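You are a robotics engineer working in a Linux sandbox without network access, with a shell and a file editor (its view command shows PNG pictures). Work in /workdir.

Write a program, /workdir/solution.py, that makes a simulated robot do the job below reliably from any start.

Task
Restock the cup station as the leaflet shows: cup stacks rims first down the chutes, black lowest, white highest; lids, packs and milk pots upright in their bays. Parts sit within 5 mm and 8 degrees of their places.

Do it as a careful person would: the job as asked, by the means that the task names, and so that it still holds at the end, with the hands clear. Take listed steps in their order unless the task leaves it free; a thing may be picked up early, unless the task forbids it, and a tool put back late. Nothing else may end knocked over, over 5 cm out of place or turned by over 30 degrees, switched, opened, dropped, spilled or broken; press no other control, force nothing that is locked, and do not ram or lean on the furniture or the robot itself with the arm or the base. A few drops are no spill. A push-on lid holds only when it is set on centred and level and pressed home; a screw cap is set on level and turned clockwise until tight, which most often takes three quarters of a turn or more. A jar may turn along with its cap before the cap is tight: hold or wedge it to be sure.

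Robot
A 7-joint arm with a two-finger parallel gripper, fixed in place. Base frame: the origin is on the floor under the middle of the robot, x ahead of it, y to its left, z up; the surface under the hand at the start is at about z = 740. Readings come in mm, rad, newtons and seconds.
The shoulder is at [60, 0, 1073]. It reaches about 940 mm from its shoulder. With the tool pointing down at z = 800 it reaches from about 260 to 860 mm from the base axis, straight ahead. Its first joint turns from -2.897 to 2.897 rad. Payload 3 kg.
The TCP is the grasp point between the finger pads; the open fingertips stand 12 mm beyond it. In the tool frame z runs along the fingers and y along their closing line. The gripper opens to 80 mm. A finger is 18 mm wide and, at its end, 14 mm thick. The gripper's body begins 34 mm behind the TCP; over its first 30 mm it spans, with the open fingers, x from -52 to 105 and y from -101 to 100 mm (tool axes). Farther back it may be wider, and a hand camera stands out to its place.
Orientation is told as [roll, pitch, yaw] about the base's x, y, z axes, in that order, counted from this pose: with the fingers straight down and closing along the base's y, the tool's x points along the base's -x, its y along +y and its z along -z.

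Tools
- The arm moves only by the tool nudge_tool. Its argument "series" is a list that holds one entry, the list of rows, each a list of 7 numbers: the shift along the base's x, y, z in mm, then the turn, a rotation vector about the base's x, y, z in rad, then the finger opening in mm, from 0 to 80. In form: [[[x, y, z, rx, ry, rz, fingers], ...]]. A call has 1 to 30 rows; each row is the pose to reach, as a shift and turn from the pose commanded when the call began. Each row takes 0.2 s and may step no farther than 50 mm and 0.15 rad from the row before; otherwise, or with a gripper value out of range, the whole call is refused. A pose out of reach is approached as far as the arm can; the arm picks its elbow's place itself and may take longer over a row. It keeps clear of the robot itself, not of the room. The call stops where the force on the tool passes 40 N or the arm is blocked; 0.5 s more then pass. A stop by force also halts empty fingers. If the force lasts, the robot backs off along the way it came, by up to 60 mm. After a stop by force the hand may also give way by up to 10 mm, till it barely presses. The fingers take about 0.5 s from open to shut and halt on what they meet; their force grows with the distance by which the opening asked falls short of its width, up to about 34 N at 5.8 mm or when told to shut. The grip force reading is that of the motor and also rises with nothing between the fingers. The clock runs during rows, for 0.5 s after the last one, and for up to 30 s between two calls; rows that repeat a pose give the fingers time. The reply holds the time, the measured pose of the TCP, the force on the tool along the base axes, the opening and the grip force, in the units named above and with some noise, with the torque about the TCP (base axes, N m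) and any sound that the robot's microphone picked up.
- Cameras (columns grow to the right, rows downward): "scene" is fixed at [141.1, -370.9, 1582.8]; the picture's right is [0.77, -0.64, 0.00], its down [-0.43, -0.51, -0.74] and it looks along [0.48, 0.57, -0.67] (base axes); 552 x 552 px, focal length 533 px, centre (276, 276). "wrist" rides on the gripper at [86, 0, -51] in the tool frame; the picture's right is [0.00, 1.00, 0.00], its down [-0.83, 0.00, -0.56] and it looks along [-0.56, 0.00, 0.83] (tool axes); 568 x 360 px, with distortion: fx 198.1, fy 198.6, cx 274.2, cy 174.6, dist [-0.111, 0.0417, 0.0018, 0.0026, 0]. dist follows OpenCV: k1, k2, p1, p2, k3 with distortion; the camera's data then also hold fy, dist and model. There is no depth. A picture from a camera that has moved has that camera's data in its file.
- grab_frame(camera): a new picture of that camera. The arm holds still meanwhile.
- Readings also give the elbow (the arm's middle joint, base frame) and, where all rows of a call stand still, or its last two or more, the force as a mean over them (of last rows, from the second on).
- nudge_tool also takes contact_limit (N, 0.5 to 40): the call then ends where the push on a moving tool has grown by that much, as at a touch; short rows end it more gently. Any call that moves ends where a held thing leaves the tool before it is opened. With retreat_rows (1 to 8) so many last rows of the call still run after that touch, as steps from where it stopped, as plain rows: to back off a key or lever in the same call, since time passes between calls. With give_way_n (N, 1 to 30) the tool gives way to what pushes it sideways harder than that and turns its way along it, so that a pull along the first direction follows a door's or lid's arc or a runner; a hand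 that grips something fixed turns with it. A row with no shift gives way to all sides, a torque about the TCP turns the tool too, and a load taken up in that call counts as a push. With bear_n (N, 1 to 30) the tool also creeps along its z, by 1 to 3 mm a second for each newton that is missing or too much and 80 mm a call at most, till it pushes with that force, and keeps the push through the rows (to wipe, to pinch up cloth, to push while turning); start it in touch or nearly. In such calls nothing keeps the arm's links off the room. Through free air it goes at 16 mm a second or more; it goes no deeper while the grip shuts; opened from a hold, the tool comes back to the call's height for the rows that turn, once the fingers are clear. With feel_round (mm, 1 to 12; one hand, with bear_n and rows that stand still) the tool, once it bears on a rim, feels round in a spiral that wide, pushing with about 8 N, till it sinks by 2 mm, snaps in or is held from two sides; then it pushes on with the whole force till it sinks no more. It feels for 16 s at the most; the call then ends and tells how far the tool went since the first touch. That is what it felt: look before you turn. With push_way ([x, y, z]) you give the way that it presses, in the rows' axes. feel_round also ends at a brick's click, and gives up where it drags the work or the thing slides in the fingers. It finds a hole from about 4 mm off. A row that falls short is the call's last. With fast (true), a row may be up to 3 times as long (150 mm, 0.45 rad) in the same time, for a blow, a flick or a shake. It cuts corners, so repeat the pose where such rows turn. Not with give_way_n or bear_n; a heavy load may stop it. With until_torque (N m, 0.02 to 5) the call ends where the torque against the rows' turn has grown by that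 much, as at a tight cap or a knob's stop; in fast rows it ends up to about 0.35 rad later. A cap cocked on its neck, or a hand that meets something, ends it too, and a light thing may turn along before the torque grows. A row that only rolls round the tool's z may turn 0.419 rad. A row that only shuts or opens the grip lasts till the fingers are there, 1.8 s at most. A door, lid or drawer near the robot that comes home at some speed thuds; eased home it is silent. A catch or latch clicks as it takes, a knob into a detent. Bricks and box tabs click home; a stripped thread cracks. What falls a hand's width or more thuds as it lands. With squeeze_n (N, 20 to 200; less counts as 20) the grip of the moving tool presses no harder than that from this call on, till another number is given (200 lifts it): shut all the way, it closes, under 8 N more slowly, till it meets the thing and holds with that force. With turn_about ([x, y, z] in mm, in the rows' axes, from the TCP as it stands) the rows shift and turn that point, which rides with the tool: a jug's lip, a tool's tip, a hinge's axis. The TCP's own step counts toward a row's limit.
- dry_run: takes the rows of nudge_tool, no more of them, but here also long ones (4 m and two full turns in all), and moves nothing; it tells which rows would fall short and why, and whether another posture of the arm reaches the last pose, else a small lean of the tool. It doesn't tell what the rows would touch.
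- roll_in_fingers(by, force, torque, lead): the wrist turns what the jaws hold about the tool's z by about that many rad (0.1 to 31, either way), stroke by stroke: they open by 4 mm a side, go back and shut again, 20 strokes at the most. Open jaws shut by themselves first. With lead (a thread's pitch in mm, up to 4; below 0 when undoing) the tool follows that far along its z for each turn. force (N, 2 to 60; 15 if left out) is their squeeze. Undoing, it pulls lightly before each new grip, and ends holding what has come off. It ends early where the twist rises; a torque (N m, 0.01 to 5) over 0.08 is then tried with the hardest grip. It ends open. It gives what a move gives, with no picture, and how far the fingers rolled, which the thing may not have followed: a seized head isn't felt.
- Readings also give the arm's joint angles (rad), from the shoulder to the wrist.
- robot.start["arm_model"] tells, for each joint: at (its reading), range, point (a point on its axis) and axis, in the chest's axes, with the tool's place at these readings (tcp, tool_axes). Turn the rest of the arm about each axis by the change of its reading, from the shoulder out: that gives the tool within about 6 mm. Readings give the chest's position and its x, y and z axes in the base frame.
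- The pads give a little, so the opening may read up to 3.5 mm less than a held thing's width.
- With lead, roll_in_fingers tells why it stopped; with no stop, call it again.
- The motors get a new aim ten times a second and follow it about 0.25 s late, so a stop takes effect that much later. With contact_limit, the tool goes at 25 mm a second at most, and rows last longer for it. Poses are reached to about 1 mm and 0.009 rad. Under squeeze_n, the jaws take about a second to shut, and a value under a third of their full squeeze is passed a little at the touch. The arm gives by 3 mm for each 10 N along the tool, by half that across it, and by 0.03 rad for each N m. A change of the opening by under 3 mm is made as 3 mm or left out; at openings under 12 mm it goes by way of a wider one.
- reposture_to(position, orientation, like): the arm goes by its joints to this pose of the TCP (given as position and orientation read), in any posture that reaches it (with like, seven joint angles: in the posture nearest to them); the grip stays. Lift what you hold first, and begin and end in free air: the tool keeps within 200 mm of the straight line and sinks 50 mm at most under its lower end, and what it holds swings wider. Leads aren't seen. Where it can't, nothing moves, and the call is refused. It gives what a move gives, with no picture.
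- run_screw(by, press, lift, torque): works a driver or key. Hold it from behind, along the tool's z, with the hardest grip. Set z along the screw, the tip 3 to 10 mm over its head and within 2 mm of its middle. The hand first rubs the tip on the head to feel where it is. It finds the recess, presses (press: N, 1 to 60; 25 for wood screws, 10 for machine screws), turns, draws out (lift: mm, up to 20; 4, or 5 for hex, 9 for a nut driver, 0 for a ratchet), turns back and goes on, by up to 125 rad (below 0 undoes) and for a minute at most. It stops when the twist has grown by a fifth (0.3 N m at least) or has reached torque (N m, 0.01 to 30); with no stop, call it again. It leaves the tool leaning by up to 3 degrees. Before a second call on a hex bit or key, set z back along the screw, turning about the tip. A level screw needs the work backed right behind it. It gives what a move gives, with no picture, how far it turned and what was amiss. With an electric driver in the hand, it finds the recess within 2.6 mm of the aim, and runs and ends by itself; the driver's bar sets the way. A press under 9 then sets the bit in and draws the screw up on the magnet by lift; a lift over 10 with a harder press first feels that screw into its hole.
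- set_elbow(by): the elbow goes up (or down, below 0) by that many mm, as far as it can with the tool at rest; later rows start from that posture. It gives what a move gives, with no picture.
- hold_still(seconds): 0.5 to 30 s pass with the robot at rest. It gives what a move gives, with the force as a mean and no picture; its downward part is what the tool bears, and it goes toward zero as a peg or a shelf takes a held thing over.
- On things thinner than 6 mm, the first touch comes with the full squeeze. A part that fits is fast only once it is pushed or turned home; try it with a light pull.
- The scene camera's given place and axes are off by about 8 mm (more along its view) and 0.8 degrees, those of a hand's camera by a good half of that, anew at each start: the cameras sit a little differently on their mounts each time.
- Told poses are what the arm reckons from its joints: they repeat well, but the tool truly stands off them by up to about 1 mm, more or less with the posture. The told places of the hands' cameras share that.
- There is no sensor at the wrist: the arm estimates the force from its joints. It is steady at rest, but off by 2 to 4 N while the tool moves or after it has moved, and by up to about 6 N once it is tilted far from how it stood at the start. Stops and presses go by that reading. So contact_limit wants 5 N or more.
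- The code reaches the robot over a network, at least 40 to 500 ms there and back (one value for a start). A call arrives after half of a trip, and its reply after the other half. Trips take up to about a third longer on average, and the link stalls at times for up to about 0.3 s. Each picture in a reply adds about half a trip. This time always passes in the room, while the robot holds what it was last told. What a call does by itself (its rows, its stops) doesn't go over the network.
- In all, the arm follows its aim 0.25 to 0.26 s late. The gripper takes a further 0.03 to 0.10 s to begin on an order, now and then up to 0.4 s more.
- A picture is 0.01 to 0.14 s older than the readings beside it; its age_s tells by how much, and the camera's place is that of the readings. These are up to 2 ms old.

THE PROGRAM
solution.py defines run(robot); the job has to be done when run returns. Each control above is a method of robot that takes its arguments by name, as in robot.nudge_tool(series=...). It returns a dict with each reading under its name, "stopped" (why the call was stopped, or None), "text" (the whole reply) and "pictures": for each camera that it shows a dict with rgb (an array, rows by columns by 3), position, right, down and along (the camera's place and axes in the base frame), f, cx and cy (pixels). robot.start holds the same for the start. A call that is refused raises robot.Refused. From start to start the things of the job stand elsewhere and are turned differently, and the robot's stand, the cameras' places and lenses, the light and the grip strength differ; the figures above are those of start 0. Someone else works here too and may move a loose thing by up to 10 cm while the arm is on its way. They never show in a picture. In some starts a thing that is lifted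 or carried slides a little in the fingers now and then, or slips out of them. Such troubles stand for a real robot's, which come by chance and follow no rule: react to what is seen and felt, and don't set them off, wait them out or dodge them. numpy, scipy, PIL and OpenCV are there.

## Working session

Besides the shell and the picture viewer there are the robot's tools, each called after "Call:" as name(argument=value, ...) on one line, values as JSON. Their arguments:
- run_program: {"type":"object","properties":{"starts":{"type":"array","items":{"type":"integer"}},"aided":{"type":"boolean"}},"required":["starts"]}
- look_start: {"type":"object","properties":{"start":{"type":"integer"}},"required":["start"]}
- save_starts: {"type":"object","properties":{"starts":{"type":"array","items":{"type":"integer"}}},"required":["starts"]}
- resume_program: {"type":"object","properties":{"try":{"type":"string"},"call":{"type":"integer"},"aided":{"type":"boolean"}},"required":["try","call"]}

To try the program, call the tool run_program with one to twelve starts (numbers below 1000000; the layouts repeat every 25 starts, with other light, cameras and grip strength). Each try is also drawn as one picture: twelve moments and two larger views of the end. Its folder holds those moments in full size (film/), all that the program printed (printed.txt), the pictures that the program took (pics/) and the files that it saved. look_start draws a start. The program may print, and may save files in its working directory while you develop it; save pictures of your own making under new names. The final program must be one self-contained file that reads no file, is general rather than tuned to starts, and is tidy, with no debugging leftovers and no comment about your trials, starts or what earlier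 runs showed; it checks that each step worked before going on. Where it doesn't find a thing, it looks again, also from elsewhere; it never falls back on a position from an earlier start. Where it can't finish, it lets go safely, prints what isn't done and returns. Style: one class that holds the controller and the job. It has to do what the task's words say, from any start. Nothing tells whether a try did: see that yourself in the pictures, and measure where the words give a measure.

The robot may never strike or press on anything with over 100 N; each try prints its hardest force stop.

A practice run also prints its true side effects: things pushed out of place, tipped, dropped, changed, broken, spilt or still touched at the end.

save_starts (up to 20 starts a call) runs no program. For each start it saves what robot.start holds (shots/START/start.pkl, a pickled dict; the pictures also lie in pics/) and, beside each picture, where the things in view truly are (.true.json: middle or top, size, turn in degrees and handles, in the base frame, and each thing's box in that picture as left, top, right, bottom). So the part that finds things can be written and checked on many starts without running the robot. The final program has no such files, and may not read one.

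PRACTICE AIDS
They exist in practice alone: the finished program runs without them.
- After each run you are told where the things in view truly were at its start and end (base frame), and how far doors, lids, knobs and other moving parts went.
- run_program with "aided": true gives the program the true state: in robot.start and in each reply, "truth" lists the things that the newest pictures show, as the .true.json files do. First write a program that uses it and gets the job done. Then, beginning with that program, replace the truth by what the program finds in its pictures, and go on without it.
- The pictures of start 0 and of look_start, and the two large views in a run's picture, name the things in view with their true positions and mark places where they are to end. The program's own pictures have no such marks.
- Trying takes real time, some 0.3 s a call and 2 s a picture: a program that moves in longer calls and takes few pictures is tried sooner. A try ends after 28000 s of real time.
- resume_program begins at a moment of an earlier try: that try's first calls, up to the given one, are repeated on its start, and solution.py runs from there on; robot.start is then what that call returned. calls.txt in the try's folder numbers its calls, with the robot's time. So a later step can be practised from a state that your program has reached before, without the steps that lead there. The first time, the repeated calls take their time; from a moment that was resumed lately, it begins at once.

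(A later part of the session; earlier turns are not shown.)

```bash
cd /workdir && cat src/a_head.py src/b_model.py
```

```text
"""Restocks the cup station as its leaflet shows.

The hand camera finds the station and the parts. Each part is then picked and
put in its place along paths that are checked against a model of the table,
and each step is verified by a picture or by the readings of the gripper.

Lengths are in mm and poses are 4 x 4 matrices. The station's frame lies on the
table under its middle, with x to the right, y to the back and z up; a part's
frame lies in the middle of its foot.
"""
from contextlib import suppress
from copy import copy
from itertools import product
from types import SimpleNamespace as Record

import cv2
import numpy as np
from numpy.linalg import inv, norm
from scipy.ndimage import gaussian_filter1d, map_coordinates
from scipy.optimize import least_squares
from scipy.sparse.csgraph import dijkstra
from scipy.spatial import ConvexHull
from scipy.spatial.transform import Rotation

X, Y, Z = np.eye(3)
DEG = np.pi / 180


def pose(shift=(0, 0, 0), turn=(0, 0, 0)):
    """Poses from shifts and rotation vectors."""
    shift, turn = np.broadcast_arrays(np.asarray(shift, float), np.asarray(turn, float))
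    result = np.zeros(shift.shape[:-1] + (4, 4))
    rotation = Rotation.from_rotvec(np.array(turn).reshape(-1, 3))
    result[..., :3, :3] = rotation.as_matrix().reshape(shift.shape + (3,))
    result[..., :3, 3] = shift
    result[..., 3, 3] = 1
    return result


def spin(axis, degrees):
    """Poses that turn about an axis."""
    return pose(turn=np.multiply.outer(np.multiply(degrees, DEG), axis))


def carry(frames, points):
    """Points of a frame, or of several frames, in the parent's axes."""
    points = np.asarray(points, float)
    return points @ frames[..., :3, :3].swapaxes(-1, -2) + frames[..., None, :3, 3]


def difference(start, end):
    """The shift and the rotation vector that lead from one pose to another."""
    turn = end[..., :3, :3] @ start[..., :3, :3].swapaxes(-1, -2)
    axis = turn[..., [2, 0, 1], [1, 2, 0]] - turn[..., [1, 2, 0], [2, 0, 1]]
    angle = np.arctan2(norm(axis, axis=-1), np.einsum("...ii", turn) - 1)
    return end[..., :3, 3] - start[..., :3, 3], unit(axis) * angle[..., None]


def apart(first, second):
    """How unlike two poses are: their distance, with a mm added for each degree."""
    shift, turn = difference(first, second)
    return norm(shift, axis=-1) + norm(turn, axis=-1) / DEG


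def unit(vectors):
    return vectors / (norm(vectors, axis=-1, keepdims=True) + 1e-12)


def lattice(xs, ys, zs):
    return np.array(list(product(xs, ys, zs)), float)


def ring(radius, z, count=16):
    angles = np.arange(count) * 2 * np.pi / count
    return np.c_[radius * np.cos(angles), radius * np.sin(angles), np.full(count, z)]


def bounded(corners, planes):
    return Record(corners=corners, planes=planes, low=corners.min(0), high=corners.max(0))


def solid(*corners):
    """The convex solid round some points; bevel planes make distances true at its edges."""
    corners = np.vstack(corners)
    bevels = unit(np.delete(lattice(*[(-1, 0, 1)] * 3), 13, axis=0))
    normals = np.unique(np.vstack([ConvexHull(corners).equations[:, :3], bevels]).round(6), axis=0)
    return bounded(corners, np.c_[normals, -(corners @ normals.T).max(0)])


def block(xs, ys, zs):
    return solid(lattice(xs, ys, zs))


def moved(frame, solids):
    back = inv(frame)
    return [bounded(carry(frame, s.corners), s.planes @ back) for s in solids]


def skin(solids, step):
    """Points that cover the surface of some solids."""
    points = []
    for s in solids:
        for a, b, c in s.corners[ConvexHull(s.corners).simplices]:
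            n = int(max(norm(b - a), norm(c - a), norm(c - b)) / step * 2) + 1
            u, v = np.mgrid[:n + 1, :n + 1].reshape(2, -1, 1) / n
            points.append((a + u * (b - a) + v * (c - a))[(u + v)[:, 0] < 1.001])
    points = np.vstack([s.corners for s in solids] + points)
    return points[np.unique((points / step).round(), axis=0, return_index=True)[1]]


def clearance(points, solids, limit):
    """For each set of points, how far it stays from the solids, up to a limit."""
    least = np.full(len(points), float(limit))
    points = np.ascontiguousarray(points.transpose(2, 0, 1), np.float32)
    low, high = points.min(2).T, points.max(2).T
    for s in solids:
        floor, top = np.float32(s.low - limit), np.float32(s.high + limit)
        sets = np.flatnonzero(((high > floor) & (low < top)).all(1) & (least > -5))
        if len(sets):
            near = points[:, sets]
            rows, columns = np.nonzero(((near > floor[:, None, None]) & (near < top[:, None, None])).all(0))
            planes = np.float32(s.planes)
            gaps = (planes[:, :3] @ near[:, rows, columns] + planes[:, 3:]).max(0)
            np.minimum.at(least, sets[rows], gaps.astype(float))
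    return least


def hidden(eye, points, solids):
    """Which of the points a solid hides from the eye."""
    low, high = np.vstack([points, eye]).min(0), np.vstack([points, eye]).max(0)
    result = np.zeros(len(points), bool)
    for s in solids:
        if (s.low <= high).all() and (s.high >= low).all():
            rate = (points - eye) @ s.planes[:, :3].T + 1e-9
            cross = -(s.planes @ np.r_[eye, 1]) / rate
            enter, leave = np.where(rate < 0, cross, 0).max(1), np.where(rate > 0, cross, np.inf).min(1)
            result |= enter < np.minimum(leave, 0.985)
    return result


def blur(image, width):
    return cv2.GaussianBlur(image, (0, 0), width)


def sample(image, pixels):
    """The values of a picture between its pixels."""
    if image.ndim == 3:
        return np.stack([sample(image[..., k], pixels) for k in range(image.shape[2])], -1)
    return map_coordinates(image, [pixels[..., 1], pixels[..., 0]], order=1, mode="nearest")


def edge(corners, contrast=0, step=4.0, closed=True):
    """Samples along a line that has its inside on the left, as seen by the camera.

    Each row holds a point, the line's direction and the contrast: 1 where the
    inside is the lighter, -1 where it is the darker and 0 where it may be either.
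    """
    corners = np.asarray(corners, float)
    if closed:
        corners = np.vstack([corners, corners[:1]])
    legs = np.diff(corners, axis=0)
    ends = np.cumsum(norm(legs, axis=1))
    count = max(2, int(ends[-1] / step))
    along = (np.arange(count) + 0.5) * ends[-1] / count
    leg = np.searchsorted(ends, along)
    way = unit(legs[leg])
    return np.c_[corners[leg + 1] - way * (ends[leg] - along)[:, None], way, np.full(count, contrast)]


def silhouette(corners, eye, contrast=0, step=4.0):
    """The outline of a convex body as seen from a point."""
    ahead = unit(corners.mean(0) - eye)
    right = unit(np.cross(ahead, (0.1, 0.2, 1)))
    rays = corners - eye
    flat = rays @ np.array([right, np.cross(right, ahead)]).T / np.maximum(rays @ ahead, 1)[:, None]
    return edge(corners[ConvexHull(flat).vertices], contrast, step)


TABLE = 740.0
AMPLE_ROOM, LEAST_ROOM = 12, 2
PICK_GAP, RELEASE_GAP = 16, 7
LIKENESS = 0.3
PATIENCE = 12
SAG = 0.22
NEAR = 230
NEARBY = pose(lattice(range(-3, 4), range(-3, 4), [0]))
DOWN = spin(Y, 180)
LEVERS = np.array([600, 600, 450, 450, 250, 250, 100])

# The hand, in the tool's frame.
CAMERA = np.array([86.0, 0, -51])
PADS = pose(8 * Z)
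FINGER = [block((-9, 9), (0, 14), (-7, 12)),
          solid(lattice((-9, 9), (0, 14), [-7]), lattice((-10.5, 10.5), (8, 26), (-24, -35)))]
PALM = [solid(lattice((-18, 18), (-94, 94), [-35]), lattice((-21, 21), (-101, 101), [-46]),
              lattice((-27, 27), (-103, 103), [-75]), lattice((-32, 32), (-100, 103), [-115])),
        block((-52, -26), (-16, 16), (-82, -46)),
        solid(lattice((78, 98), (-15, 15), [-44]), lattice((68, 106), (-15, 15), [-60]),
              lattice((50, 102), (-15, 15), [-80]), lattice((28, 50), (-6, 6), [-100])),
        block((-35, 35), (-92, -30), (-145, -110)),
        solid(ring(46, -98), ring(46, -285))]
FINGER_POINTS = skin(FINGER, 5)
PALM_POINTS = np.vstack([skin(PALM[:3], 9), skin(PALM[3:], 22)])

# The station.
TOWER_FACES = (-206.2, -141.4, 141.4, 206.2)
TOWER_SIDE = ((-102.4, 8), (-102.2, 81), (-92.4, 89), (-41.8, 98.7), (-35.3, 106),
              (-53.8, 128.6), (-44.5, 137), (4.7, 146), (13, 154.3),
              (-6.4, 176.4), (3.4, 185), (52.2, 193.6), (108.8, 147.7), (108.7, 8))
TIERS = (TOWER_SIDE[:4] + ((108.7, 99), (108.7, 8)),
         TOWER_SIDE[5:8] + ((108.8, 147.7), (108.7, 50), (12, 50)),
         TOWER_SIDE[9:13] + ((60, 100),))
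TOWERS = [solid([(x, y, z) for x in faces for y, z in tier])
          for faces in (TOWER_FACES[:2], TOWER_FACES[2:]) for tier in TIERS]
PLATE_TOP = 20.2
PLATE = block((-105, 105), (-108.3, -62.5), (0, PLATE_TOP))
PACK_BAYS = block((-105.5, 105.5), (10.5, 63), (0, 76.5))
LID_BAYS = ([block((x - 1.2, x + 1.2), (-60, 11), (0, 36.5)) for x in (-104, -34.6, 34.6, 104)]
            + [block((-105, 105), (-60, -57.5), (0, 36.5))])
FOOT = block((-208.8, 208.8), (-112, 109), (0, 7.4))
STATION = TOWERS + [PACK_BAYS, PLATE, FOOT] + LID_BAYS
CORE = TOWERS + LID_BAYS + [solid(FOOT.corners, FOOT.corners - 20 * Z), solid(PACK_BAYS.corners * (1, 1, 0.68))]
STATION_POINTS = skin(STATION, 15)
DIVIDER = pose((0, 36.7, 74.5)) @ spin(Z, 90) @ DOWN
WELL_RADIUS = 17.1
WELLS = lattice((-74.85, -24.95, 24.95, 74.85), [-85.9], [PLATE_TOP])

# The pictures of the station and of the table round it: a point, the camera's distance, side and tilt.
STATION_SHOTS = [((0, -86, 20), *shot) for shot in (
    (310, 0, 0), (290, -70, 20), (290, 70, 20), (340, 125, 5), (230, 0, 20), (330, 0, -20), (340, -125, 5))]
TABLE_SPOTS = [(x, y, 50) for x, y in (
    (-400, 150), (-400, -60), (-300, -230), (0, -230), (0, 100), (300, -230), (400, -60), (400, 150))]
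SCAN_TURNS = (50, -50)

# The shelf with the leaflet, from the middle of its front edge, and the walls round the table.
SHELF_BOARD = block((-229.5, 229.5), (0, 239), (88.5, 101))
LEAFLET = np.array([(-210, 23, 104.7), (210, 23, 104.7), (210, 171, 361.5), (-210, 171, 361.5)])
SHELF = [SHELF_BOARD, solid(LEAFLET, LEAFLET * (1, 0, 1) + 210 * Y)]
SHELF += [block((x - 8, x + 8), (8, 230), (0, 89)) for x in (-200, 200)]
SHELF_ZONE = solid([(x, y, z) for x in (-330, 330)
                    for y, z in ((120, 0), (120, 130), (300, 390), (500, 390), (500, 0))])
WALLS = [block((-900, 900), (300, 600), (0, 1200)),
         block((-1000, -690), (-300, 600), (0, 1200)), block((690, 1000), (-300, 600), (0, 1200))]

# Paints: ranges of lightness and of warmth (red less blue), both against the table's colour.
BLACK = (0, 0.24, -0.45, 0.3)
GLOSSY_BLACK = (0, 0.4, -0.5, 0.3)
BROWN = (0.18, 0.55, 0.4, 0.85)
WHITE = (0.5, 3, -0.17, 0.15)
PALE = (0.25, 3, -0.25, 0.25)
GREY = (0.28, 1.2, -0.17, 0.22)
WOOD = (0.28, 1.0, 0.17, 0.58)
YELLOW = (0.15, 0.8, 0.6, 2)
GOLD = (0, 0.55, 0.3, 2)
NAVY = (0, 0.55, -3, -0.35)
BLUE = (0.35, 3, -2, -0.2)


def turned(*profile):
    """A round solid from pairs of radius and height."""
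    return solid(*(ring(radius, z, 36) for radius, z in profile))


def facing(points, normals):
    """A patch of surface: rows of a point and its normal."""
    return np.c_[points, unit(np.broadcast_to(normals, points.shape))]


def rests(height, *ways):
    """The poses in which a part comes to rest over the origin: upright, or turned with its middle so high."""
    return [np.eye(4)] + [pose(Z * z, DEG * turn) @ pose(-Z * height / 2) for turn, z in ways]


def band(radius, *heights):
    points = np.vstack([ring(radius, z) for z in heights])
    return facing(points, points * (1, 1, 0) / radius + 0.1 * Z)


CUP = Record(name="cup stack", height=135.5, width=44, gaps=(37, 50), taper=0.214, disc=(19.1, 135.5), sure=0.5,
             solids=[solid(ring(28.6, 0), ring(28.6, 70), ring(19.5, 135.5))],
             bodies=[turned((28, 0), (28, 68)), turned((25.6, 70), (19.1, 135.5))],
             marks=[(ring(19.1, 135.5, 36), 0), (ring(17.9, 135.5, 36), -1)], rests=rests(135.5, (98 * Y, 28)))
LID = Record(name="lid stack", height=45.5, width=61, gaps=(54, 65), taper=0, disc=(25.5, 45), sure=0.5,
             solids=[solid(ring(31, 0), ring(31, 39), ring(25.5, 45.5))],
             bodies=[turned((30.2, 0), (30.4, 38)), turned((26.9, 39), (25, 45.5))],
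             marks=[(ring(25, 45.5, 36), 0), (ring(30.2, 0, 36), 0)], rests=rests(45.5, (90 * Y, 30.3), (180 * Y, 23)))
POT = Record(name="pot", height=26, width=38, gaps=(27, 42), taper=0, disc=(16.7, 25.9), sure=0.55,
             solids=[solid(ring(14, 0), ring(19.4, 22), ring(19.4, 26))],
             bodies=[turned((14.1, 0), (17.3, 24.5)), turned((18.7, 25.2), (18.8, 26))],
             marks=[(ring(16.75, 26, 36), 0), (ring(14, 0, 36), 0)], rests=rests(26, (80 * Y, 16.2), (180 * Y, 13)))
BOX = block((-14.25, 14.25), (-21.65, 21.65), (0, 58))
FILLING = block((-11.5, 11.5), (-18.5, 18.5), (58, 99))
PACK = Record(name="pack", height=99, width=37, gaps=(16, 46), taper=0, disc=None, sure=0.75,
              solids=[BOX, FILLING], bodies=[BOX, FILLING], marks=[(BOX.corners[[1, 5, 7, 3]], 0)],
              rests=rests(99, (90 * Y, 14.25), (90 * X, 21.65), (0 * Z, 49.5 + POT.height)))
BOX_SIDES = np.vstack([facing(lattice([14.5 * side], (-14, 0, 14), (12, 26, 40)), side * X) for side in (-1, 1)]
                      + [facing(lattice((-8, 0, 8), [22 * side], (8, 16, 24)), side * Y) for side in (-1, 1)])
FILLING_CORE = facing(lattice((-5, 5), (-9, 0, 9), (68, 80)), 0 * Z)
LID_FACES = np.vstack([facing(ring(15, 45.5), Z), band(30.5, 25), facing(ring(15, 0), -Z)])
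for shape in (CUP, LID, POT, PACK):
    shape.points = skin(shape.solids, 10)
    shape.range = solid(ring(125, 0), ring(125, shape.height))


def sort(name, kind, count, seated, patches, ragged=False):
    """A sort of part, with how well its edges show in its place; those of a ragged filling tell nothing."""
    return Record(name=f"{name} {kind.name}", kind=kind, count=count, seated=seated, patches=patches,
                  outlined=kind.bodies[:1] if ragged else kind.bodies)


CUPS = [sort(name, CUP, 2, 0.55, [(band(23, 90, 105, 120), paint), (facing(ring(9, 135), Z), WHITE)])
        for name, paint in (("black", BLACK), ("brown", BROWN), ("white", WHITE))]
PACKS = [sort("stirrer", PACK, 2, 0.45, [(BOX_SIDES, GREY), (FILLING_CORE, WOOD)]),
         sort("sugar", PACK, 2, 0.45, [(BOX_SIDES, YELLOW), (FILLING_CORE, GOLD)], ragged=True),
         sort("coffee", PACK, 2, 0.45, [(BOX_SIDES, NAVY), (FILLING_CORE, NAVY)], ragged=True)]
LIDS = [sort("black", LID, 2, 0.45, [(LID_FACES, GLOSSY_BLACK)]), sort("white", LID, 1, 0.63, [(LID_FACES, WHITE)])]
MILK = sort("milk", POT, 4, 0.65, [(facing(ring(13, 26), Z), BLUE), (band(15, 7), PALE)])
SORTS = CUPS + PACKS + LIDS + [MILK]

# How each kind is handled: the levels at which it may be held, the leans of the hand, its turns
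# about its own axis, how deep its place is, the poses over its seat at which it is let go, the
# offsets at which it is tried one after the other, and the levels for standing it up or laying it down.
ROUND = np.arange(0, 360, 6)
PROBES = ((0, 0), (1.5, 0), (0, -1.5), (-1.5, 0), (0, 1.5))
HANDLING = {
    CUP.name: Record(levels=(110, 122), leans=(0, 15, 30, 45, -15, -30, 60, 75), turns=ROUND, depth=100,
                     releases=[(0, pose((0, 4, 2)))], probes=((0, 0), (0, 3), (0, -3), (2, 1), (-2, 1)),
                     rescue_levels=((110, 122), (61, 25))),
    PACK.name: Record(levels=(74, 86), leans=(0, 10, -10, 20, -20, 32, -32), turns=(0, 180), depth=25,
                      releases=[(0, pose(Z))], probes=PROBES, rescue_levels=((74, 90), (45, 15, 74))),
    LID.name: Record(levels=(35,), leans=(0, -20, 20, -30, 30, 45), turns=ROUND, depth=29,
                     releases=[(0.2 * drop, pose(Z * drop)) for drop in (8, 15, 20, 24, 28)]
                     + [(5 + 0.15 * norm(slant), pose(28.5 * Z, DEG * np.array(slant)) @ pose(-4.5 * Z))
                        for slant in ((8, 8, 0), (8, -8, 0), (11, 11, 0), (11, -11, 0))],
                     probes=PROBES, rescue_levels=((35,), (20, 10))),
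    POT.name: Record(levels=(23,), leans=(0, 15, -15, 25, -25, 35, -35), turns=ROUND, depth=9,
                     releases=[(0.4 * drop, pose(Z * drop)) for drop in (3, 6, 9, 12)], probes=PROBES,
                     rescue_levels=((23,), (12,)))}

# The leans at which a part is taken to be stood up, to be laid down, and just to be moved.
STANDING_LEANS = (0, 12, -12, 25, -25, 37, -37, 45, 53, -50, 65, 80)
LAYING_LEANS = (75, 90, 105, 118, 130, 138, -75, -105, -130)
MOVING_LEANS = (150, 165, 180, -150, -165)

# What belongs where, step by step as in the leaflet.
STEPS = [[(cups, pose((x, y, z)) @ spin(X, 45) @ pose((0, 29.1, -99.7)))
          for cups, (y, z) in zip(CUPS, ((-102, 81), (-54, 129), (-6, 177)))] for x in (-173.8, 173.8)]
STEPS += [[(PACKS[k // 2], pose(((k - 2.5) * 34.5, 36.5, 52))) for k in (0, 1, 5, 4, 2, 3)],
          [(LIDS[x == 0], pose((x, -22.8, 8))) for x in (-69.5, 69.5, 0)],
          [(MILK, pose((x, y, 11))) for x, y, _ in WELLS[[0, 3, 1, 2]]]]
```

```bash
cd /workdir && cat src/c_cam.py src/d_arm.py
```

```text
class Setback(Exception):
    """A step did not work out."""


class NoWay(Setback):
    """The arm cannot get to where it should."""


class Restocker:
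    """The controller and the job."""

    def __init__(self, robot):
        self.robot = robot
        self.reading = robot.start
        self.opening = 80.0
        self.mount = inv(self.tool()) @ self.told(robot.start["pictures"]["wrist"])
        self.station = None
        self.home = None
        self.unsure = False
        self.checks = 0
        self.shelf = []
        self.parts = []
        self.lost = []
        self.held = None
        self.errand = None
        self.way_out = []
        self.setbacks = 0
        self.bumps = []
        self.scans = 0
        self.close_ups = []
        self.empty_views = []
        self.steps = [[Record(sort=sort, seat=seat, part=None) for sort, seat in step] for step in STEPS]
        self.slots = sum(self.steps, [])
        self.random = np.random.default_rng(0)
        self.learn_arm(robot.start)

    # ----- pictures -----

    @staticmethod
    def told(picture):
        """The pose that a picture gives for its camera."""
        axes = np.array([picture[name] for name in ("right", "down", "along")], float).T
        return pose(picture["position"], Rotation.from_matrix(axes).as_rotvec())

    def view(self, picture, on_hand=True):
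        """A picture with its camera and a mask of what the hand leaves free."""
        rgb = np.asarray(picture["rgb"], np.float32)
        view = Record(rgb=rgb, grey=rgb.mean(2), told=self.told(picture), on_hand=on_hand, tool=self.tool(),
                      focus=np.array([picture["f"], picture.get("fy", picture["f"])]),
                      centre=np.array([picture["cx"], picture["cy"]]),
                      lens=picture.get("dist", [0] * 5), tones=None,
                      joints=self.joints(), free=np.ones(rgb.shape[:2], np.uint8))
        smooth = blur(rgb, 0.9)
        view.smooth, view.slopes = smooth, np.stack(np.gradient(smooth, axis=(1, 0)), -1)
        view.grain = max(1.5, 2 * float(np.median(norm(view.slopes, axis=(2, 3)))))
        if on_hand:
            palm = block((-18, 21), (-101, 101), (-46, -35))
            view.free = self.beside(view, moved(view.tool, self.fingers(self.reading["grip_width"]) + [palm]))
        view.free = cv2.erode(view.free, np.ones((9, 9) if on_hand else (3, 3)), borderValue=0)
        return view

    def beside(self, view, solids):
        """A mask of the free pixels on which none of some solids falls."""
        mask = view.free.copy()
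        for s in solids:
            cv2.fillConvexPoly(mask, cv2.convexHull(self.project(view, skin([s], 25)).astype(np.int32)), 0)
        return mask

    def look(self):
        if self.held:
            self.held.pose = self.tool() @ self.held.hold
        return self.view(self.robot.grab_frame(camera="wrist")["pictures"]["wrist"])

    def eye(self, view):
        """The camera's pose; that of the hand's camera follows from its measured mount."""
        return view.tool @ self.mount if view.on_hand else view.told

    def project(self, view, points):
        eye = self.eye(view)
        local = (points - eye[:3, 3]) @ eye[:3, :3]
        x, y = np.moveaxis(np.clip(local[..., :2] / np.maximum(local[..., 2:], 1e-3), -4, 4), -1, 0)
        k1, k2, p1, p2, k3 = view.lens
        r = x * x + y * y
        gain = 1 + r * (k1 + r * (k2 + r * k3))
        bent = np.stack([x * gain + 2 * p1 * x * y + p2 * (r + 2 * x * x),
                         y * gain + 2 * p2 * x * y + p1 * (r + 2 * y * y)], -1)
        return bent * view.focus + view.centre

    def flatten(self, view, image, points):
        """The picture as it falls on a grid of points, and where it is valid."""
        pixels = self.project(view, points).astype(np.float32)
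        return (cv2.remap(image, pixels, None, cv2.INTER_LINEAR, borderMode=cv2.BORDER_REPLICATE),
                cv2.remap(view.free, pixels, None, cv2.INTER_NEAREST) > 0)

    @staticmethod
    def floor_grid(frame, xs, ys, z):
        """A level grid of points in a frame, with y along the rows."""
        return carry(frame, np.stack(np.broadcast_arrays(xs[None], ys[:, None], z), -1))

    @staticmethod
    def fingers(opening):
        return [s for side in (0, 180)
                for s in moved(spin(Z, side) @ pose(Y * opening / 2), FINGER)]

    # ----- matching models to pictures -----

    def cast(self, view, frames, edges):
        """Where edge samples fall in a picture, and the direction toward their inside."""
        pixels = self.project(view, carry(frames, edges[:, :3]))
        way = unit(self.project(view, carry(frames, edges[:, :3] + 0.3 * edges[:, 3:6])) - pixels)
        return pixels, way[..., ::-1] * (1, -1)

    @staticmethod
    def pick_pixels(image, pixels):
        columns = np.clip(pixels[..., 0] + 0.5, 0, image.shape[1] - 1).astype(int)
        rows = np.clip(pixels[..., 1] + 0.5, 0, image.shape[0] - 1).astype(int)
        return image[rows, columns]

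    def in_sight(self, view, points, solids):
        seen = self.pick_pixels(view.free, self.project(view, points)) > 0
        return seen & ~hidden(self.eye(view)[:3, 3], points, solids)

    def agreement(self, view, frames, edges):
        """For each pose of a model, how well each of its samples lies on an edge, up to 1."""
        pixels, inward = self.cast(view, frames, edges)
        slopes = self.pick_pixels(view.slopes, pixels)
        across = np.einsum("...cd,...d->...c", slopes, inward)
        power = (slopes ** 2).sum((-1, -2))
        fit = (across ** 2).sum(-1) / (power + 1e-9)
        score = (2 * fit - 1) * power / (power + view.grain ** 2)
        score = np.where(across.sum(-1) * edges[:, 6] < 0, np.minimum(score, 0), score)
        return np.maximum(score, -0.2) * self.pick_pixels(view.free, pixels)

    def seek(self, views, model, frame, trials):
        """Of some poses near a frame, the one at which a model's edges fit best, with its score."""
        total, count = np.zeros(len(trials)), 0
        for view in views:
            edges = model(view, frame)
            count += len(edges)
            for first in range(0, len(trials) if len(edges) else 0, 1000):
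                batch = slice(first, first + 1000)
                total[batch] += self.agreement(view, trials[batch], edges).sum(1)
        return total.max() / max(count, 20), trials[total.argmax()]

    def trace(self, view, frame, edges, reach):
        """The nearest edges in a picture: their pixels, normals and trust."""
        pixels, inward = self.cast(view, frame, edges)
        steps = np.arange(-reach - 0.5, reach + 0.51, 0.25)
        line = pixels[:, None] + steps[:, None] * inward[:, None]
        side = 0.8 * inward[:, None, ::-1] * (1, -1)
        profile = sum(sample(view.rgb, line + k * side) for k in (-1, 0, 1)) / 3
        slope = gaussian_filter1d(profile[:, 4:] - profile[:, :-4], 1.2, axis=1, mode="nearest")
        strength = norm(slope, axis=2) * (slope.sum(2) * edges[:, 6:] >= 0)
        peak = np.zeros(strength.shape, bool)
        peak[:, 1:-1] = (strength[:, 1:-1] > strength[:, :-2]) & (strength[:, 1:-1] >= strength[:, 2:])
        liking = peak * strength * np.exp(-(steps[2:-2] / reach) ** 2)
        best = np.clip(liking.argmax(1), 1, strength.shape[1] - 2)
        before, at, after = (strength[np.arange(len(best)), best + k] for k in (-1, 0, 1))
        offset = steps[best + 2] + 0.125 * (before - after) / np.minimum(before - 2 * at + after, -1e-6)
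        trust = peak.any(1) * np.clip(at / (3 * view.grain) - 0.4, 0, 1)
        return pixels + (offset * (trust > 0))[:, None] * inward, inward, trust

    def fit(self, views, model, place, slack, reaches=(4, 2.5, 1.5, 1.5)):
        """The numbers that lay a model's edges on those in the pictures.

        place(numbers) gives the model's pose, model(view, pose) its edges in sight, and
        slack how far each number may be expected to lie from zero.
        """
        slack = np.asarray(slack, float)
        numbers = np.zeros(len(slack))
        for reach in reaches:
            frame = place(numbers)
            matches = []
            for view in views:
                edges = model(view, frame)
                if len(edges):
                    matches.append((view, edges[:, :3], *self.trace(view, frame, edges, reach)))

            def misses(values):
                trial = place(values)
                gaps = [((self.project(view, carry(trial, points)) - pixels) * normals).sum(1)
                        for view, points, pixels, normals, _ in matches]
                return np.concatenate([*gaps, values / slack])

            trust = np.concatenate([*(match[4] for match in matches), np.ones(len(slack))])
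            for _ in range(5):
                miss = misses(numbers)
                rates = np.transpose([misses(numbers + step) - miss for step in np.diag(slack * 0.01)])
                weights = trust / (1 + (miss / (0.25 * reach)) ** 2)
                weights[-len(slack):] = 1
                normal = rates.T * weights
                numbers = numbers - np.linalg.solve(normal @ rates, normal @ miss) * slack * 0.01
        miss = misses(numbers)[:-len(slack)]
        return numbers, float((trust[:-len(slack)] * (np.abs(miss) < 0.8)).sum() / max(len(miss), 1))

    # ----- the arm -----

    def tool(self):
        """The measured pose of the tool."""
        turn = Rotation.from_euler("xyz", self.reading["orientation"]).as_rotvec()
        return pose(self.reading["position"], turn) @ DOWN

    def joints(self):
        return np.array(self.reading["joint angles"], float)

    def learn_arm(self, start):
        model = start["arm_model"]
        chest = pose(start["chest position"])
        chest[:3, :3] = np.array(start["chest axes"]).T
        tool = pose(model["tcp"], Rotation.from_matrix(np.array(model["tool_axes"]).T).as_rotvec())
        low, high = np.array(model["range"], float).T
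        points = carry(chest, model["point"])
        axes = unit(np.array(model["axis"]) @ chest[:3, :3].T)
        twists = np.zeros((7, 4, 4))
        twists[:, :3, :3] = np.cross(np.eye(3), axes[:, None])
        twists[:, :3, 3] = np.cross(points, axes)
        self.arm = Record(rest=np.array(model["at"]), low=low, high=high, tool=chest @ tool,
                          points=points, axes=axes, twists=twists)
        self.shoulder = points[1]

    def forward(self, joints):
        """The tool's poses and each joint's place and axis, for rows of joint angles."""
        arm, angles = self.arm, (joints - self.arm.rest)[..., None, None]
        links = np.eye(4) + np.sin(angles) * arm.twists + (1 - np.cos(angles)) * (arm.twists @ arm.twists)
        for k in range(1, 7):
            links[:, k] = links[:, k - 1] @ links[:, k]
        turns = links[..., :3, :3]
        points = (turns @ arm.points[..., None])[..., 0] + links[..., :3, 3]
        return links[:, 6] @ arm.tool, points, (turns @ arm.axes[..., None])[..., 0]

    def inverse(self, tools, joints, rounds=14):
        """Joint angles near given ones for some tool poses, and which of them are reached."""
        low, high = self.arm.low + 0.06, self.arm.high - 0.06
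        joints = first = np.clip(np.broadcast_to(joints, (len(tools), 7)), low, high)
        for left in range(rounds, 0, -1):
            reached, points, axes = self.forward(joints)
            shift, turn = difference(reached, tools)
            error = np.c_[shift / 300, turn]
            levers = np.cross(axes, reached[:, None, :3, 3] - points) / 300
            jacobian = np.concatenate([levers, axes], 2).swapaxes(1, 2)
            ease = np.clip(np.minimum(joints - low, high - joints) / 0.25, 0.02, 1)
            weighted = jacobian * (ease * [1, 1, 0.3, 1, 1, 1, 1])[:, None]
            wish = np.zeros_like(joints)
            if left > 9:
                wish += (np.maximum(low + 0.35 - joints, 0) - np.maximum(joints - high + 0.35, 0)) / 2
                wish[:, 2] += 0.15 * (first - joints)[:, 2]
            wanted = error[..., None] - jacobian @ wish[..., None]
            pull = np.linalg.solve(weighted @ jacobian.swapaxes(1, 2) + 3e-4 * np.eye(6), wanted)
            step = wish + (weighted.swapaxes(1, 2) @ pull)[..., 0]
            step /= np.maximum(1, 2 * np.abs(step).max(1, keepdims=True))
            joints = np.clip(joints + step, low, high)
        return joints, norm(error, axis=1) < 0.003

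    def postures(self, tools, elbow=0):
        """Joint angles for tool poses, with the elbow up, or out to one side and the wrist turned over."""
        wrist = tools[:, :3, 3] - 200 * tools[:, :3, 2] - self.shoulder
        seed = [-elbow, 0.7, 1.1 * elbow, 2.3, -2.2 * elbow, 0.8, 0] if elbow else [0, 0.3, 0, 1.9, 0, 0.9, 0]
        joints = np.tile(seed, (len(tools), 1))
        joints[:, 0] += np.arctan2(wrist[:, 1], wrist[:, 0])
        rest = inv(self.forward(joints)[0]) @ tools
        roll = np.arctan2(rest[:, 1, 0] - rest[:, 0, 1], rest[:, 0, 0] + rest[:, 1, 1])
        least = (self.arm.low[6] + self.arm.high[6]) / 2 - np.pi
        joints[:, 6] = (roll - least) % (2 * np.pi) + least
        return self.inverse(tools, joints, 30)

    def strain(self, joints):
        """How near the joints are to their limits: 0 when far, over 1 when too near."""
        spare = np.minimum(joints - self.arm.low, self.arm.high - joints).min(-1)
        return np.clip((0.4 - spare) / 0.3, 0, None)

    def heed(self, reading):
        """Takes in a reply, and notices when the load is gone."""
        self.reading, part = reading, self.held
        if part and reading["stopped"]:
            part.jolted = True
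        if part and ("left the tool" in str(reading["stopped"]) or reading["grip_width"] < 12):
            self.held = None
            self.forget(part)
            raise Setback(f"the {part.sort.name} slipped out of the fingers")

    def send(self, rows, **options):
        rows = [[float(value) for value in row] + [float(self.opening)] for row in rows]
        self.heed(self.robot.nudge_tool(series=[rows], **options))

    def glide(self, goal, touch=None):
        """Moves the tool straight to a pose, till a touch if asked; tells whether it arrived."""
        shift, turn = difference(self.tool(), goal)
        stride = 5 if touch else 22 if self.held else 30
        count = int(np.clip(max(norm(shift) / stride, norm(turn) / 0.08), 0, 28)) + 2
        shares = np.arange(1, count + 1) / count
        if not touch:
            shares = (shares + (1 - np.cos(np.pi * shares)) / 2) / 2
        self.send(np.outer(shares, np.r_[shift, turn]), **({"contact_limit": touch} if touch else {}))
        return not self.reading["stopped"] and norm(difference(self.tool(), goal)[0]) < 3

    def settle(self, goal):
        """Takes out what is left between the measured pose and the goal."""
        for _ in range(4):
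            shift, turn = difference(self.tool(), goal)
            if norm(shift) < 0.35 and norm(turn) < 0.003:
                break
            self.glide(goal)

    def grip(self, opening):
        """Opens the fingers, or shuts them gently; returns the gap between them."""
        self.opening = opening
        self.send(np.zeros((2, 6)), squeeze_n=20)
        return self.reading["grip_width"]

    def swing(self, joints, stride=1.0):
        """Moves by the joints, in legs short enough to keep to the checked way.

        If the arm refuses a leg, shorter ones are tried, and at last a straight move of the tool.
        """
        start = self.joints()
        legs = int(np.max(np.abs(joints - start) / [1.0, 0.8, 0.8, 1.2, 1.2, 1.2, 3.0]) / stride) + 1
        for via in np.linspace(start, joints, legs + 1)[1:]:
            tool = self.forward(via[None])[0][0]
            angles = Rotation.from_matrix((tool @ DOWN)[:3, :3]).as_euler("xyz")
            try:
                self.heed(self.robot.reposture_to(
                    position=tool[:3, 3].tolist(), orientation=angles.tolist(), like=via.tolist()))
            except self.robot.Refused as refusal:
                if stride == 1:
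                    return self.swing(joints, 0.2)
                posture, reached = self.inverse(tool[None], self.joints())
                if not (reached[0] and self.arm_room(posture, self.obstacles())[0] > 8 and self.glide(tool)):
                    raise NoWay(f"the arm refuses a move: {refusal}") from refusal
            if self.reading["stopped"]:
                raise Setback(f"the arm was stopped: {self.reading['stopped']}")
        if stride < 1 and np.abs(self.joints() - joints).max() > 0.5:
            raise NoWay("the arm does not take the planned posture")
```

```bash
cd /workdir && cat src/e_path.py src/f_station.py
```

```text
    # ----- free paths -----

    def obstacles(self, without=None, layer=0):
        """All solids in the robot's frame, the table first; a layer on it may stand for loose parts."""
        column = ring(115, 0) + self.shoulder * (1, 1, 0)
        solids = [block((-2000, 2000), (-2000, 2000), (0, TABLE + layer)),
                  solid(column, column + Z * (self.shoulder[2] + 110))]
        return solids + moved(self.station, STATION) + self.shelf + self.part_solids(without or self.held)

    def part_solids(self, without=None):
        return [s for part in self.parts if part is not without for s in moved(part.pose, part.kind.solids)]

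    @staticmethod
    def hand_points(opening):
        finger = FINGER_POINTS + Y * opening / 2
        return np.vstack([PALM_POINTS, finger, finger * (1, -1, 1)])

    def moving_points(self):
        """The hand and its load, with room for the load to slide, in the tool's frame."""
        points = self.hand_points(self.reading["grip_width"])
        if self.held:
            kind = self.held.kind
            load = np.vstack([kind.points, kind.points[kind.points[:, 2] < 1] - SAG * kind.height * Z])
            points = np.vstack([points, carry(self.held.hold, load)])
        return points

    def arm_room(self, joints, solids):
        """How far the forearm and the wrist stay from the solids."""
        _, points, axes = self.forward(joints)
        forearm = points[:, 5:6] - np.arange(0, 400, 35)[:, None] * axes[:, 4:5]
        flank = [forearm[:, :5] + side * axes[:, 5:6] for side in (40, 75)]
        centres = np.concatenate([forearm, *flank, (points[:, 5:6] + points[:, 6:]) / 2], 1)
        return clearance(centres, solids[:1] + solids[2:], 100) - 57

    def layer(self):
        """The height of the tallest part that may still stand anywhere on the table."""
        return max([slot.sort.kind.height for slot in self.slots if not slot.part], default=CUP.height)

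    def doubts(self):
        """Where loose parts may have been moved to unseen; the empty hand keeps over the whole table."""
        if not self.held:
            return self.obstacles(layer=self.layer())[:1]
        return [s for part in self.loose() if norm((part.pose - self.tool())[:2, 3]) > NEAR
                for s in moved(pose(part.pose[:3, 3]), [part.kind.range])]

    def detours(self, start, goal, count):
        """Joint angles by way of which the arm may get round something between two postures."""
        bases = np.linspace(start, goal, 3)
        tools = self.forward(bases)[0]
        inward = unit((self.shoulder - tools[:, :3, 3]) * (1, 1, 0))
        steps = [pose(Z * rise + inward * pull) @ tools
                 for rise, pull in product((0, 45, 100, 170, 260), (0, 60, 130, 210, -70))][1:]
        near, reached = self.inverse(np.concatenate(steps), np.tile(bases, (len(steps), 1)), 18)
        far = start + (goal - start) * self.random.random((count, 7))
        far[:, [1, 3, 5]] += self.random.uniform((-0.9, -1.2, -0.2), (0.2, 0.2, 0.6), (count, 3))
        return np.vstack([near[reached], far])

    def lane(self, start, goal):
        """Joint angles, between two postures, that carry the load upright round the station's front."""
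        bases, hold = np.linspace(start, goal, 4), self.held.hold
        loads = self.forward(bases)[0] @ hold
        axes = loads[:, :3, 2]
        upright = pose(turn=unit(np.cross(axes, Z)) * np.arccos(np.clip(axes[:, 2:], -1, 1))) @ loads
        upright[:, :3, 3] = 0
        spots = np.vstack([lattice(range(-320, 321, 80), (-135, -175), [0]), lattice((-270, 270), (-70, 30), [0])])
        spots = np.vstack([carry(self.station, spots), ring(90, TABLE, 8) + loads[0, :3, 3] * (1, 1, 0)])
        heights = SAG * self.held.kind.height + np.array([22, 48, 70, 120, 165])
        spots = (spots[:, None] + np.outer(heights, Z)).reshape(-1, 3)
        tools = (pose(spots)[:, None] @ upright @ inv(hold)).reshape(-1, 4, 4)
        joints, reached = self.inverse(tools, np.tile(bases, (len(spots), 1)), 22)
        return joints[reached]

    def hazards(self, stops):
        """For the legs between all stops, their length weighed by how bad it would be to lose the load.

        It is safest upright and low over the open table, away from the table's edge.
        """
        loads, half = inv(self.station) @ self.forward(stops)[0] @ self.held.hold, self.held.kind.height / 2
        states = np.c_[carry(loads, [half * Z])[:, 0], np.arccos(np.clip(loads[:, 2, 2], -1, 1)) / DEG]
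        legs, total = states[:, None] - states, 0
        for share in np.arange(0.05, 1, 0.1):
            x, y, z, tilt = np.moveaxis(states + share * legs, -1, 0)
            x = np.abs(x)
            over, behind = (x < 240) & (y > -120), (x < 260) & (y > np.where(x < 120, 60, -40))
            total += (z - half) / 25 + np.minimum(tilt / 8, 3) + 4 * over + 8 * behind + np.maximum(-170 - y, 0) / 10
        return norm(legs, axis=2) * np.maximum(total / 10, 1)

    def route(self, goal, margin, count):
        """The stops of a short way to some joint angles that is clear and safe for a load, or None."""
        stops, points = np.array([self.joints(), goal]), self.moving_points()
        solids, doubts = self.obstacles(), self.doubts()

        def room(joints, points):
            cloud = carry(self.forward(joints)[0], points)
            return np.c_[np.minimum(clearance(cloud, solids, 20), self.arm_room(joints, solids)),
                         clearance(cloud, doubts, 20)]

        ends, spare = self.forward(stops)[0][:, :3, 3], room(stops, points)

        def clear(joints, points):
            away = norm(self.forward(joints)[0][:, None, :3, 3] - ends, axis=2)
            needed = (spare - (2, 10) + away[..., None] * margin / (180, 45)).min(1)
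            return (room(joints, points) >= np.minimum(margin, needed)).all(1)

        def passable(first, last):
            way = np.linspace(first, last, int(norm((last - first) * LEVERS) / 15) + 2)
            return clear(way[::3], points[::8]).all() and clear(way, points).all()

        if not self.held and passable(*stops):
            return [goal]
        detours = np.vstack([self.detours(*stops, count)] + ([self.lane(*stops)] if self.held else []))
        detours = detours[self.strain(detours) < 1]
        stops = np.vstack([stops, detours[clear(detours, points[::3])]])
        costs = norm((stops[:, None] - stops) * LEVERS, axis=2) + 80
        if self.held:
            costs += self.hazards(stops) + costs ** 2 / 1500 + 200
        places, checked = self.forward(stops)[0][:, :3, 3], set()
        while (before := dijkstra(costs, indices=1, return_predecessors=True)[1])[0] >= 0:
            chain = [0]
            while chain[-1] != 1:
                chain.append(before[chain[-1]])
            for leg in zip(chain, chain[1:]):
                if leg not in checked and not passable(*stops[list(leg)]):
                    alike = np.outer(*(norm(places - places[end], axis=1) < 40 for end in leg))
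                    costs[alike | alike.T] *= 1.15
                    costs[leg] = costs[leg[::-1]] = 0
                    break
                checked.add(leg)
            else:
                return list(stops[chain[1:]])
        return None

    def find_route(self, goal):
        for margin, count in ((18, 60), (12, 120), (7, 200)):
            if stops := self.route(goal, margin, count):
                return stops
        raise NoWay("there is no free way for the arm")

    def travel(self, goal):
        for joints in self.find_route(goal):
            self.swing(joints)

    def vantages(self, point, distance, side, tilt):
        """Postures that aim the camera at a point, best first.

        The camera stands to the given side of the hand, in degrees from the station's
        front. The later postures lean, in case the first are too near to something.
        """
        sight = spin(Y, -20)[:3, 2]
        outward = unit((point - self.shoulder) * (1, 1, 0))
        leans, sides = np.array(list(product((0, 12, -12, 24, 36, 48), (0, 25, -25)))).T
        upright = pose(turn=difference(np.eye(4), self.station)[1]) @ spin(Z, 90 + side + sides)
        tools = (pose(point) @ spin(np.cross(outward, Z), leans) @ upright @ spin(Y, tilt) @ DOWN
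                 @ pose(-distance * sight - CAMERA))
        joints, reached = self.postures(tools)
        return joints[reached & (self.strain(joints) < 1)]

    def look_from(self, joints, margin):
        """A list with a picture from the first of some postures that is clear; empty if none can be had."""
        if len(joints):
            solids = self.obstacles(layer=self.layer())
            room = clearance(carry(self.forward(joints)[0], self.moving_points()), solids, 40)
            for posture in joints[np.minimum(room, self.arm_room(joints, solids)) > margin][:1]:
                with suppress(NoWay):
                    self.travel(posture)
                    return [self.look()]
        return []

    def look_at(self, point, distance, side, tilt=20):
        """A list with a picture of a point of the station's frame, or an empty one."""
        return self.look_from(self.vantages(carry(self.station, [point])[0], distance, side, tilt), 25)

    # ----- finding the station -----

    def dark_shapes(self, views):
        """Poses at which the pictures are dark and light like the station on the table, with their scores."""
        step = 8
        xs, ys = np.arange(-200, 1200, step), np.arange(-1100, 1100, step)
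        both = (-185, -175, -165, 165, 175, 185)
        layers = ((0, 0.7, lattice(range(-220, 221, 10), (-135, -125), [0])),
                  (0, 0.3, lattice((-235, 235), range(-120, 0, 10), [0])),
                  (PLATE_TOP, 0.7, lattice(range(-95, 96, 10), (-95, -85, -75), [0])),
                  (PLATE_TOP, -0.4, lattice(range(-95, 96, 10), (-45, -25, -5), [0])),
                  (PLATE_TOP, -0.4, lattice((-135, -125, 125, 135), range(-95, 0, 10), [0])),
                  (70, -0.3, lattice(range(-95, 96, 10), (20, 35, 50), [0])),
                  (70, -0.4, lattice(both, range(-90, 100, 15), [0])),
                  (150, -0.2, lattice(both, range(0, 100, 15), [0])))
        maps = {z: 0 for z, _, _ in layers}
        for view, z in product(views, maps):
            light = np.minimum(view.grey / np.percentile(view.grey, 90), 0.7) - 0.4
            light, valid = self.flatten(view, light, self.floor_grid(pose(Z * TABLE), xs, ys, z))
            maps[z] = maps[z] + blur(light * valid, 0.7) / len(views)
        peaks = []
        for yaw in range(0, 360, 4):
            score = 0
            for z, weight, points in layers:
                kernel = np.zeros((71, 71), np.float32)
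                cells = (carry(spin(Z, yaw), points) / step).round().astype(int) + 35
                np.add.at(kernel, (cells[:, 1], cells[:, 0]), weight / len(points))
                score += cv2.filter2D(maps[z], -1, kernel, borderType=cv2.BORDER_CONSTANT)
            score *= (xs * np.sin(yaw * DEG) - ys[:, None] * np.cos(yaw * DEG)) < -200
            for row, column in np.argwhere((score == cv2.dilate(score, np.ones((11, 11)))) & (score > 0.15)):
                peaks.append((score[row, column], pose((xs[column], ys[row], TABLE)) @ spin(Z, yaw)))
        shapes = []
        for score, frame in sorted(peaks, key=lambda peak: -peak[0]):
            if len(shapes) < 12 and all(apart(frame, other) > 45 for _, other in shapes):
                shapes.append((score, frame))
        return shapes

    def guess_station(self, views):
        """Takes the station to stand at the dark shape whose edges fit it best."""
        guesses = []
        for score, self.station in self.dark_shapes(views):
            fits, frames = zip(*(self.seek_station(view, 35, 10) for view in views))
            guesses.append((score + 2 * np.mean(fits), frames[np.argmax(fits)]))
        if not guesses:
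            raise Setback("nothing looks like the station")
        self.station = max(guesses, key=lambda guess: guess[0])[1]

    def station_edges(self, view, frame):
        """The edges of the milk plate and its wells, the foot and the towers that are in sight."""
        eye = carry(inv(frame), [self.eye(view)[:3, 3]])[0]
        rims = np.vstack([edge(ring(WELL_RADIUS, 0, 48)[::-1] + well, 1) for well in WELLS])
        level = np.vstack([rims, edge(PLATE.corners[[1, 5, 7, 3]], 1)])
        facing = (np.cross(level[:, 3:6], Z) * unit(eye - level[:, :3])).sum(1)
        foot = silhouette(FOOT.corners, eye, -1, 8)
        edges = np.vstack([level[np.r_[facing[:len(rims)] > -0.1, facing[len(rims):] < 0]],
                           foot[~hidden(eye, foot[:, :3], [PLATE])]])
        edges = edges[~hidden(eye, edges[:, :3], TOWERS + [PACK_BAYS] + LID_BAYS)]
        for x, side in zip(TOWER_FACES, (-X, X, -X, X)):
            line = edge([(x, y, z) for y, z in TOWER_SIDE], -1, 6, closed=False)
            rim, toward = np.cross(X, line[:, 3:6]), eye - line[:, :3]
            line[:, 3:6] *= np.sign((np.cross(line[:, 3:6], toward) * (rim + side)).sum(1))[:, None]
            grazed = (toward @ side > 0) != ((toward * rim).sum(1) > 0)
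            backed = hidden(eye, eye + 4 * (2.5 * (rim + side) - toward), TOWERS + [PACK_BAYS])
            edges = np.vstack([edges, line[grazed & ~backed]])
        return edges[self.in_sight(view, carry(frame, edges[:, :3]), self.part_solids())]

    def seek_station(self, view, span, degrees):
        """The pose near the one believed at which the station's edges fit a picture best."""
        shifts = np.arange(-span, span + 1, 2.5)
        turns = spin(Z, np.arange(-degrees, degrees + 0.1, 1.25))
        steps = (pose(lattice(shifts, shifts, [0]))[:, None] @ turns).reshape(-1, 4, 4)
        return self.seek([view], lambda *seen: self.station_edges(*seen)[::3], self.station,
                         self.station @ steps)

    def shift_station(self, frame):
        """Takes the station, with all that is in it, to stand level at a new pose."""
        self.station = pose((*frame[:2, 3], TABLE), Z * np.arctan2(frame[1, 0], frame[0, 0]))
        for slot in self.slots:
            if slot.part:
                slot.part.pose = self.station @ slot.seat

    def fit_station(self, views):
        """The station's pose as some pictures show it, and how well it fits."""
        def place(numbers):
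            return self.station @ pose(numbers[:3], Z * numbers[3])

        numbers, quality = max((self.fit(views, self.station_edges, place, (2, 2, 1, 0.01), (*first, 4, 2.5, 1.5, 1.5))
                                for first in ((), (9, 6))), key=lambda fit: fit[1])
        return place(numbers), quality

    def sight_station(self, view):
        """The station's pose by one picture, which has to bear out the one believed unless that was just checked."""
        frame, quality = self.fit_station([view])
        if quality > 0.25 and apart(frame, self.station) < 8:
            return frame
        if self.checks > 1:
            return self.station
        self.unsure = True
        raise Setback("the station is not quite where it was")

    def locate_station(self):
        """Looks where the station stands now."""
        views = [view for shot in STATION_SHOTS[:3] for view in self.look_at(*shot)]
        for span in (15, 100) if views else []:
            before = self.station
            self.shift_station(self.seek_station(views[0], span, 7.5)[1])
            frame, quality = self.fit_station(views)
            self.shift_station(frame if quality > 0.3 else before)
            if quality > 0.3:
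                self.unsure, self.checks = False, self.checks + 1
                return
        raise Setback("the station cannot be made out")

    def calibrate(self, views):
        """Finds the station's pose and the error of the camera's mount together."""
        slack = np.array([4, 4, 4, 0.012, 0.012, 0.012, 10, 10, 0.05])
        marks = np.vstack([WELLS, lattice((-170, 170), [-60], [100])])
        start, mount = self.station, self.mount

        def place(numbers):
            self.mount = mount @ pose(numbers[:3], numbers[3:6])
            self.station = start @ pose((*numbers[6:8], 0), Z * numbers[8])
            return self.station

        def misses(numbers):
            points = carry(place(numbers), marks)
            return np.concatenate([*((self.project(view, points) - seen).ravel()
                                     for view, seen in sightings), numbers / slack])

        rough = np.zeros(9)
        for span in (25, 10):
            sightings = [(view, self.project(view, carry(self.seek_station(view, span, 1.25)[1], marks)))
                         for view in views]
            rough = least_squares(misses, rough, loss="cauchy", f_scale=2, x_scale=slack).x
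            place(rough)
        fine, quality = self.fit(views, self.station_edges, lambda numbers: place(rough + numbers), slack)
        place(rough + fine)
        return quality

    def find_shelf(self, views):
        """Places the shelf by its own and the leaflet's edges."""
        towers = moved(self.station, TOWERS)

        def model(view, frame):
            eye = carry(inv(frame), [self.eye(view)[:3, 3]])[0]
            board = silhouette(SHELF_BOARD.corners, eye, 0, 12)
            edges = np.vstack([board[~hidden(eye, board[:, :3], SHELF[1:2])], edge(LEAFLET, 1, 12)])
            return edges[self.in_sight(view, carry(frame, edges[:, :3]), towers)]

        def place(numbers):
            return frame @ pose((*numbers[:2], 0), Z * numbers[2])

        frame = self.station @ pose(Y * 175)
        for xs, ys, yaws in (([0], range(-60, 91, 3), range(-12, 13)), (range(-120, 121, 3), [0], [0]),
                             (range(-4, 5, 2), range(-4, 5, 2), np.arange(-1, 1.1, 0.5))):
            steps = (pose(lattice(xs, ys, [0]))[:, None] @ spin(Z, yaws)).reshape(-1, 4, 4)
            frame = self.seek(views, model, frame, frame @ steps)[1]
        self.shelf = moved(place(self.fit(views, model, place, (3, 3, 0.02))[0]), SHELF + WALLS)
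```

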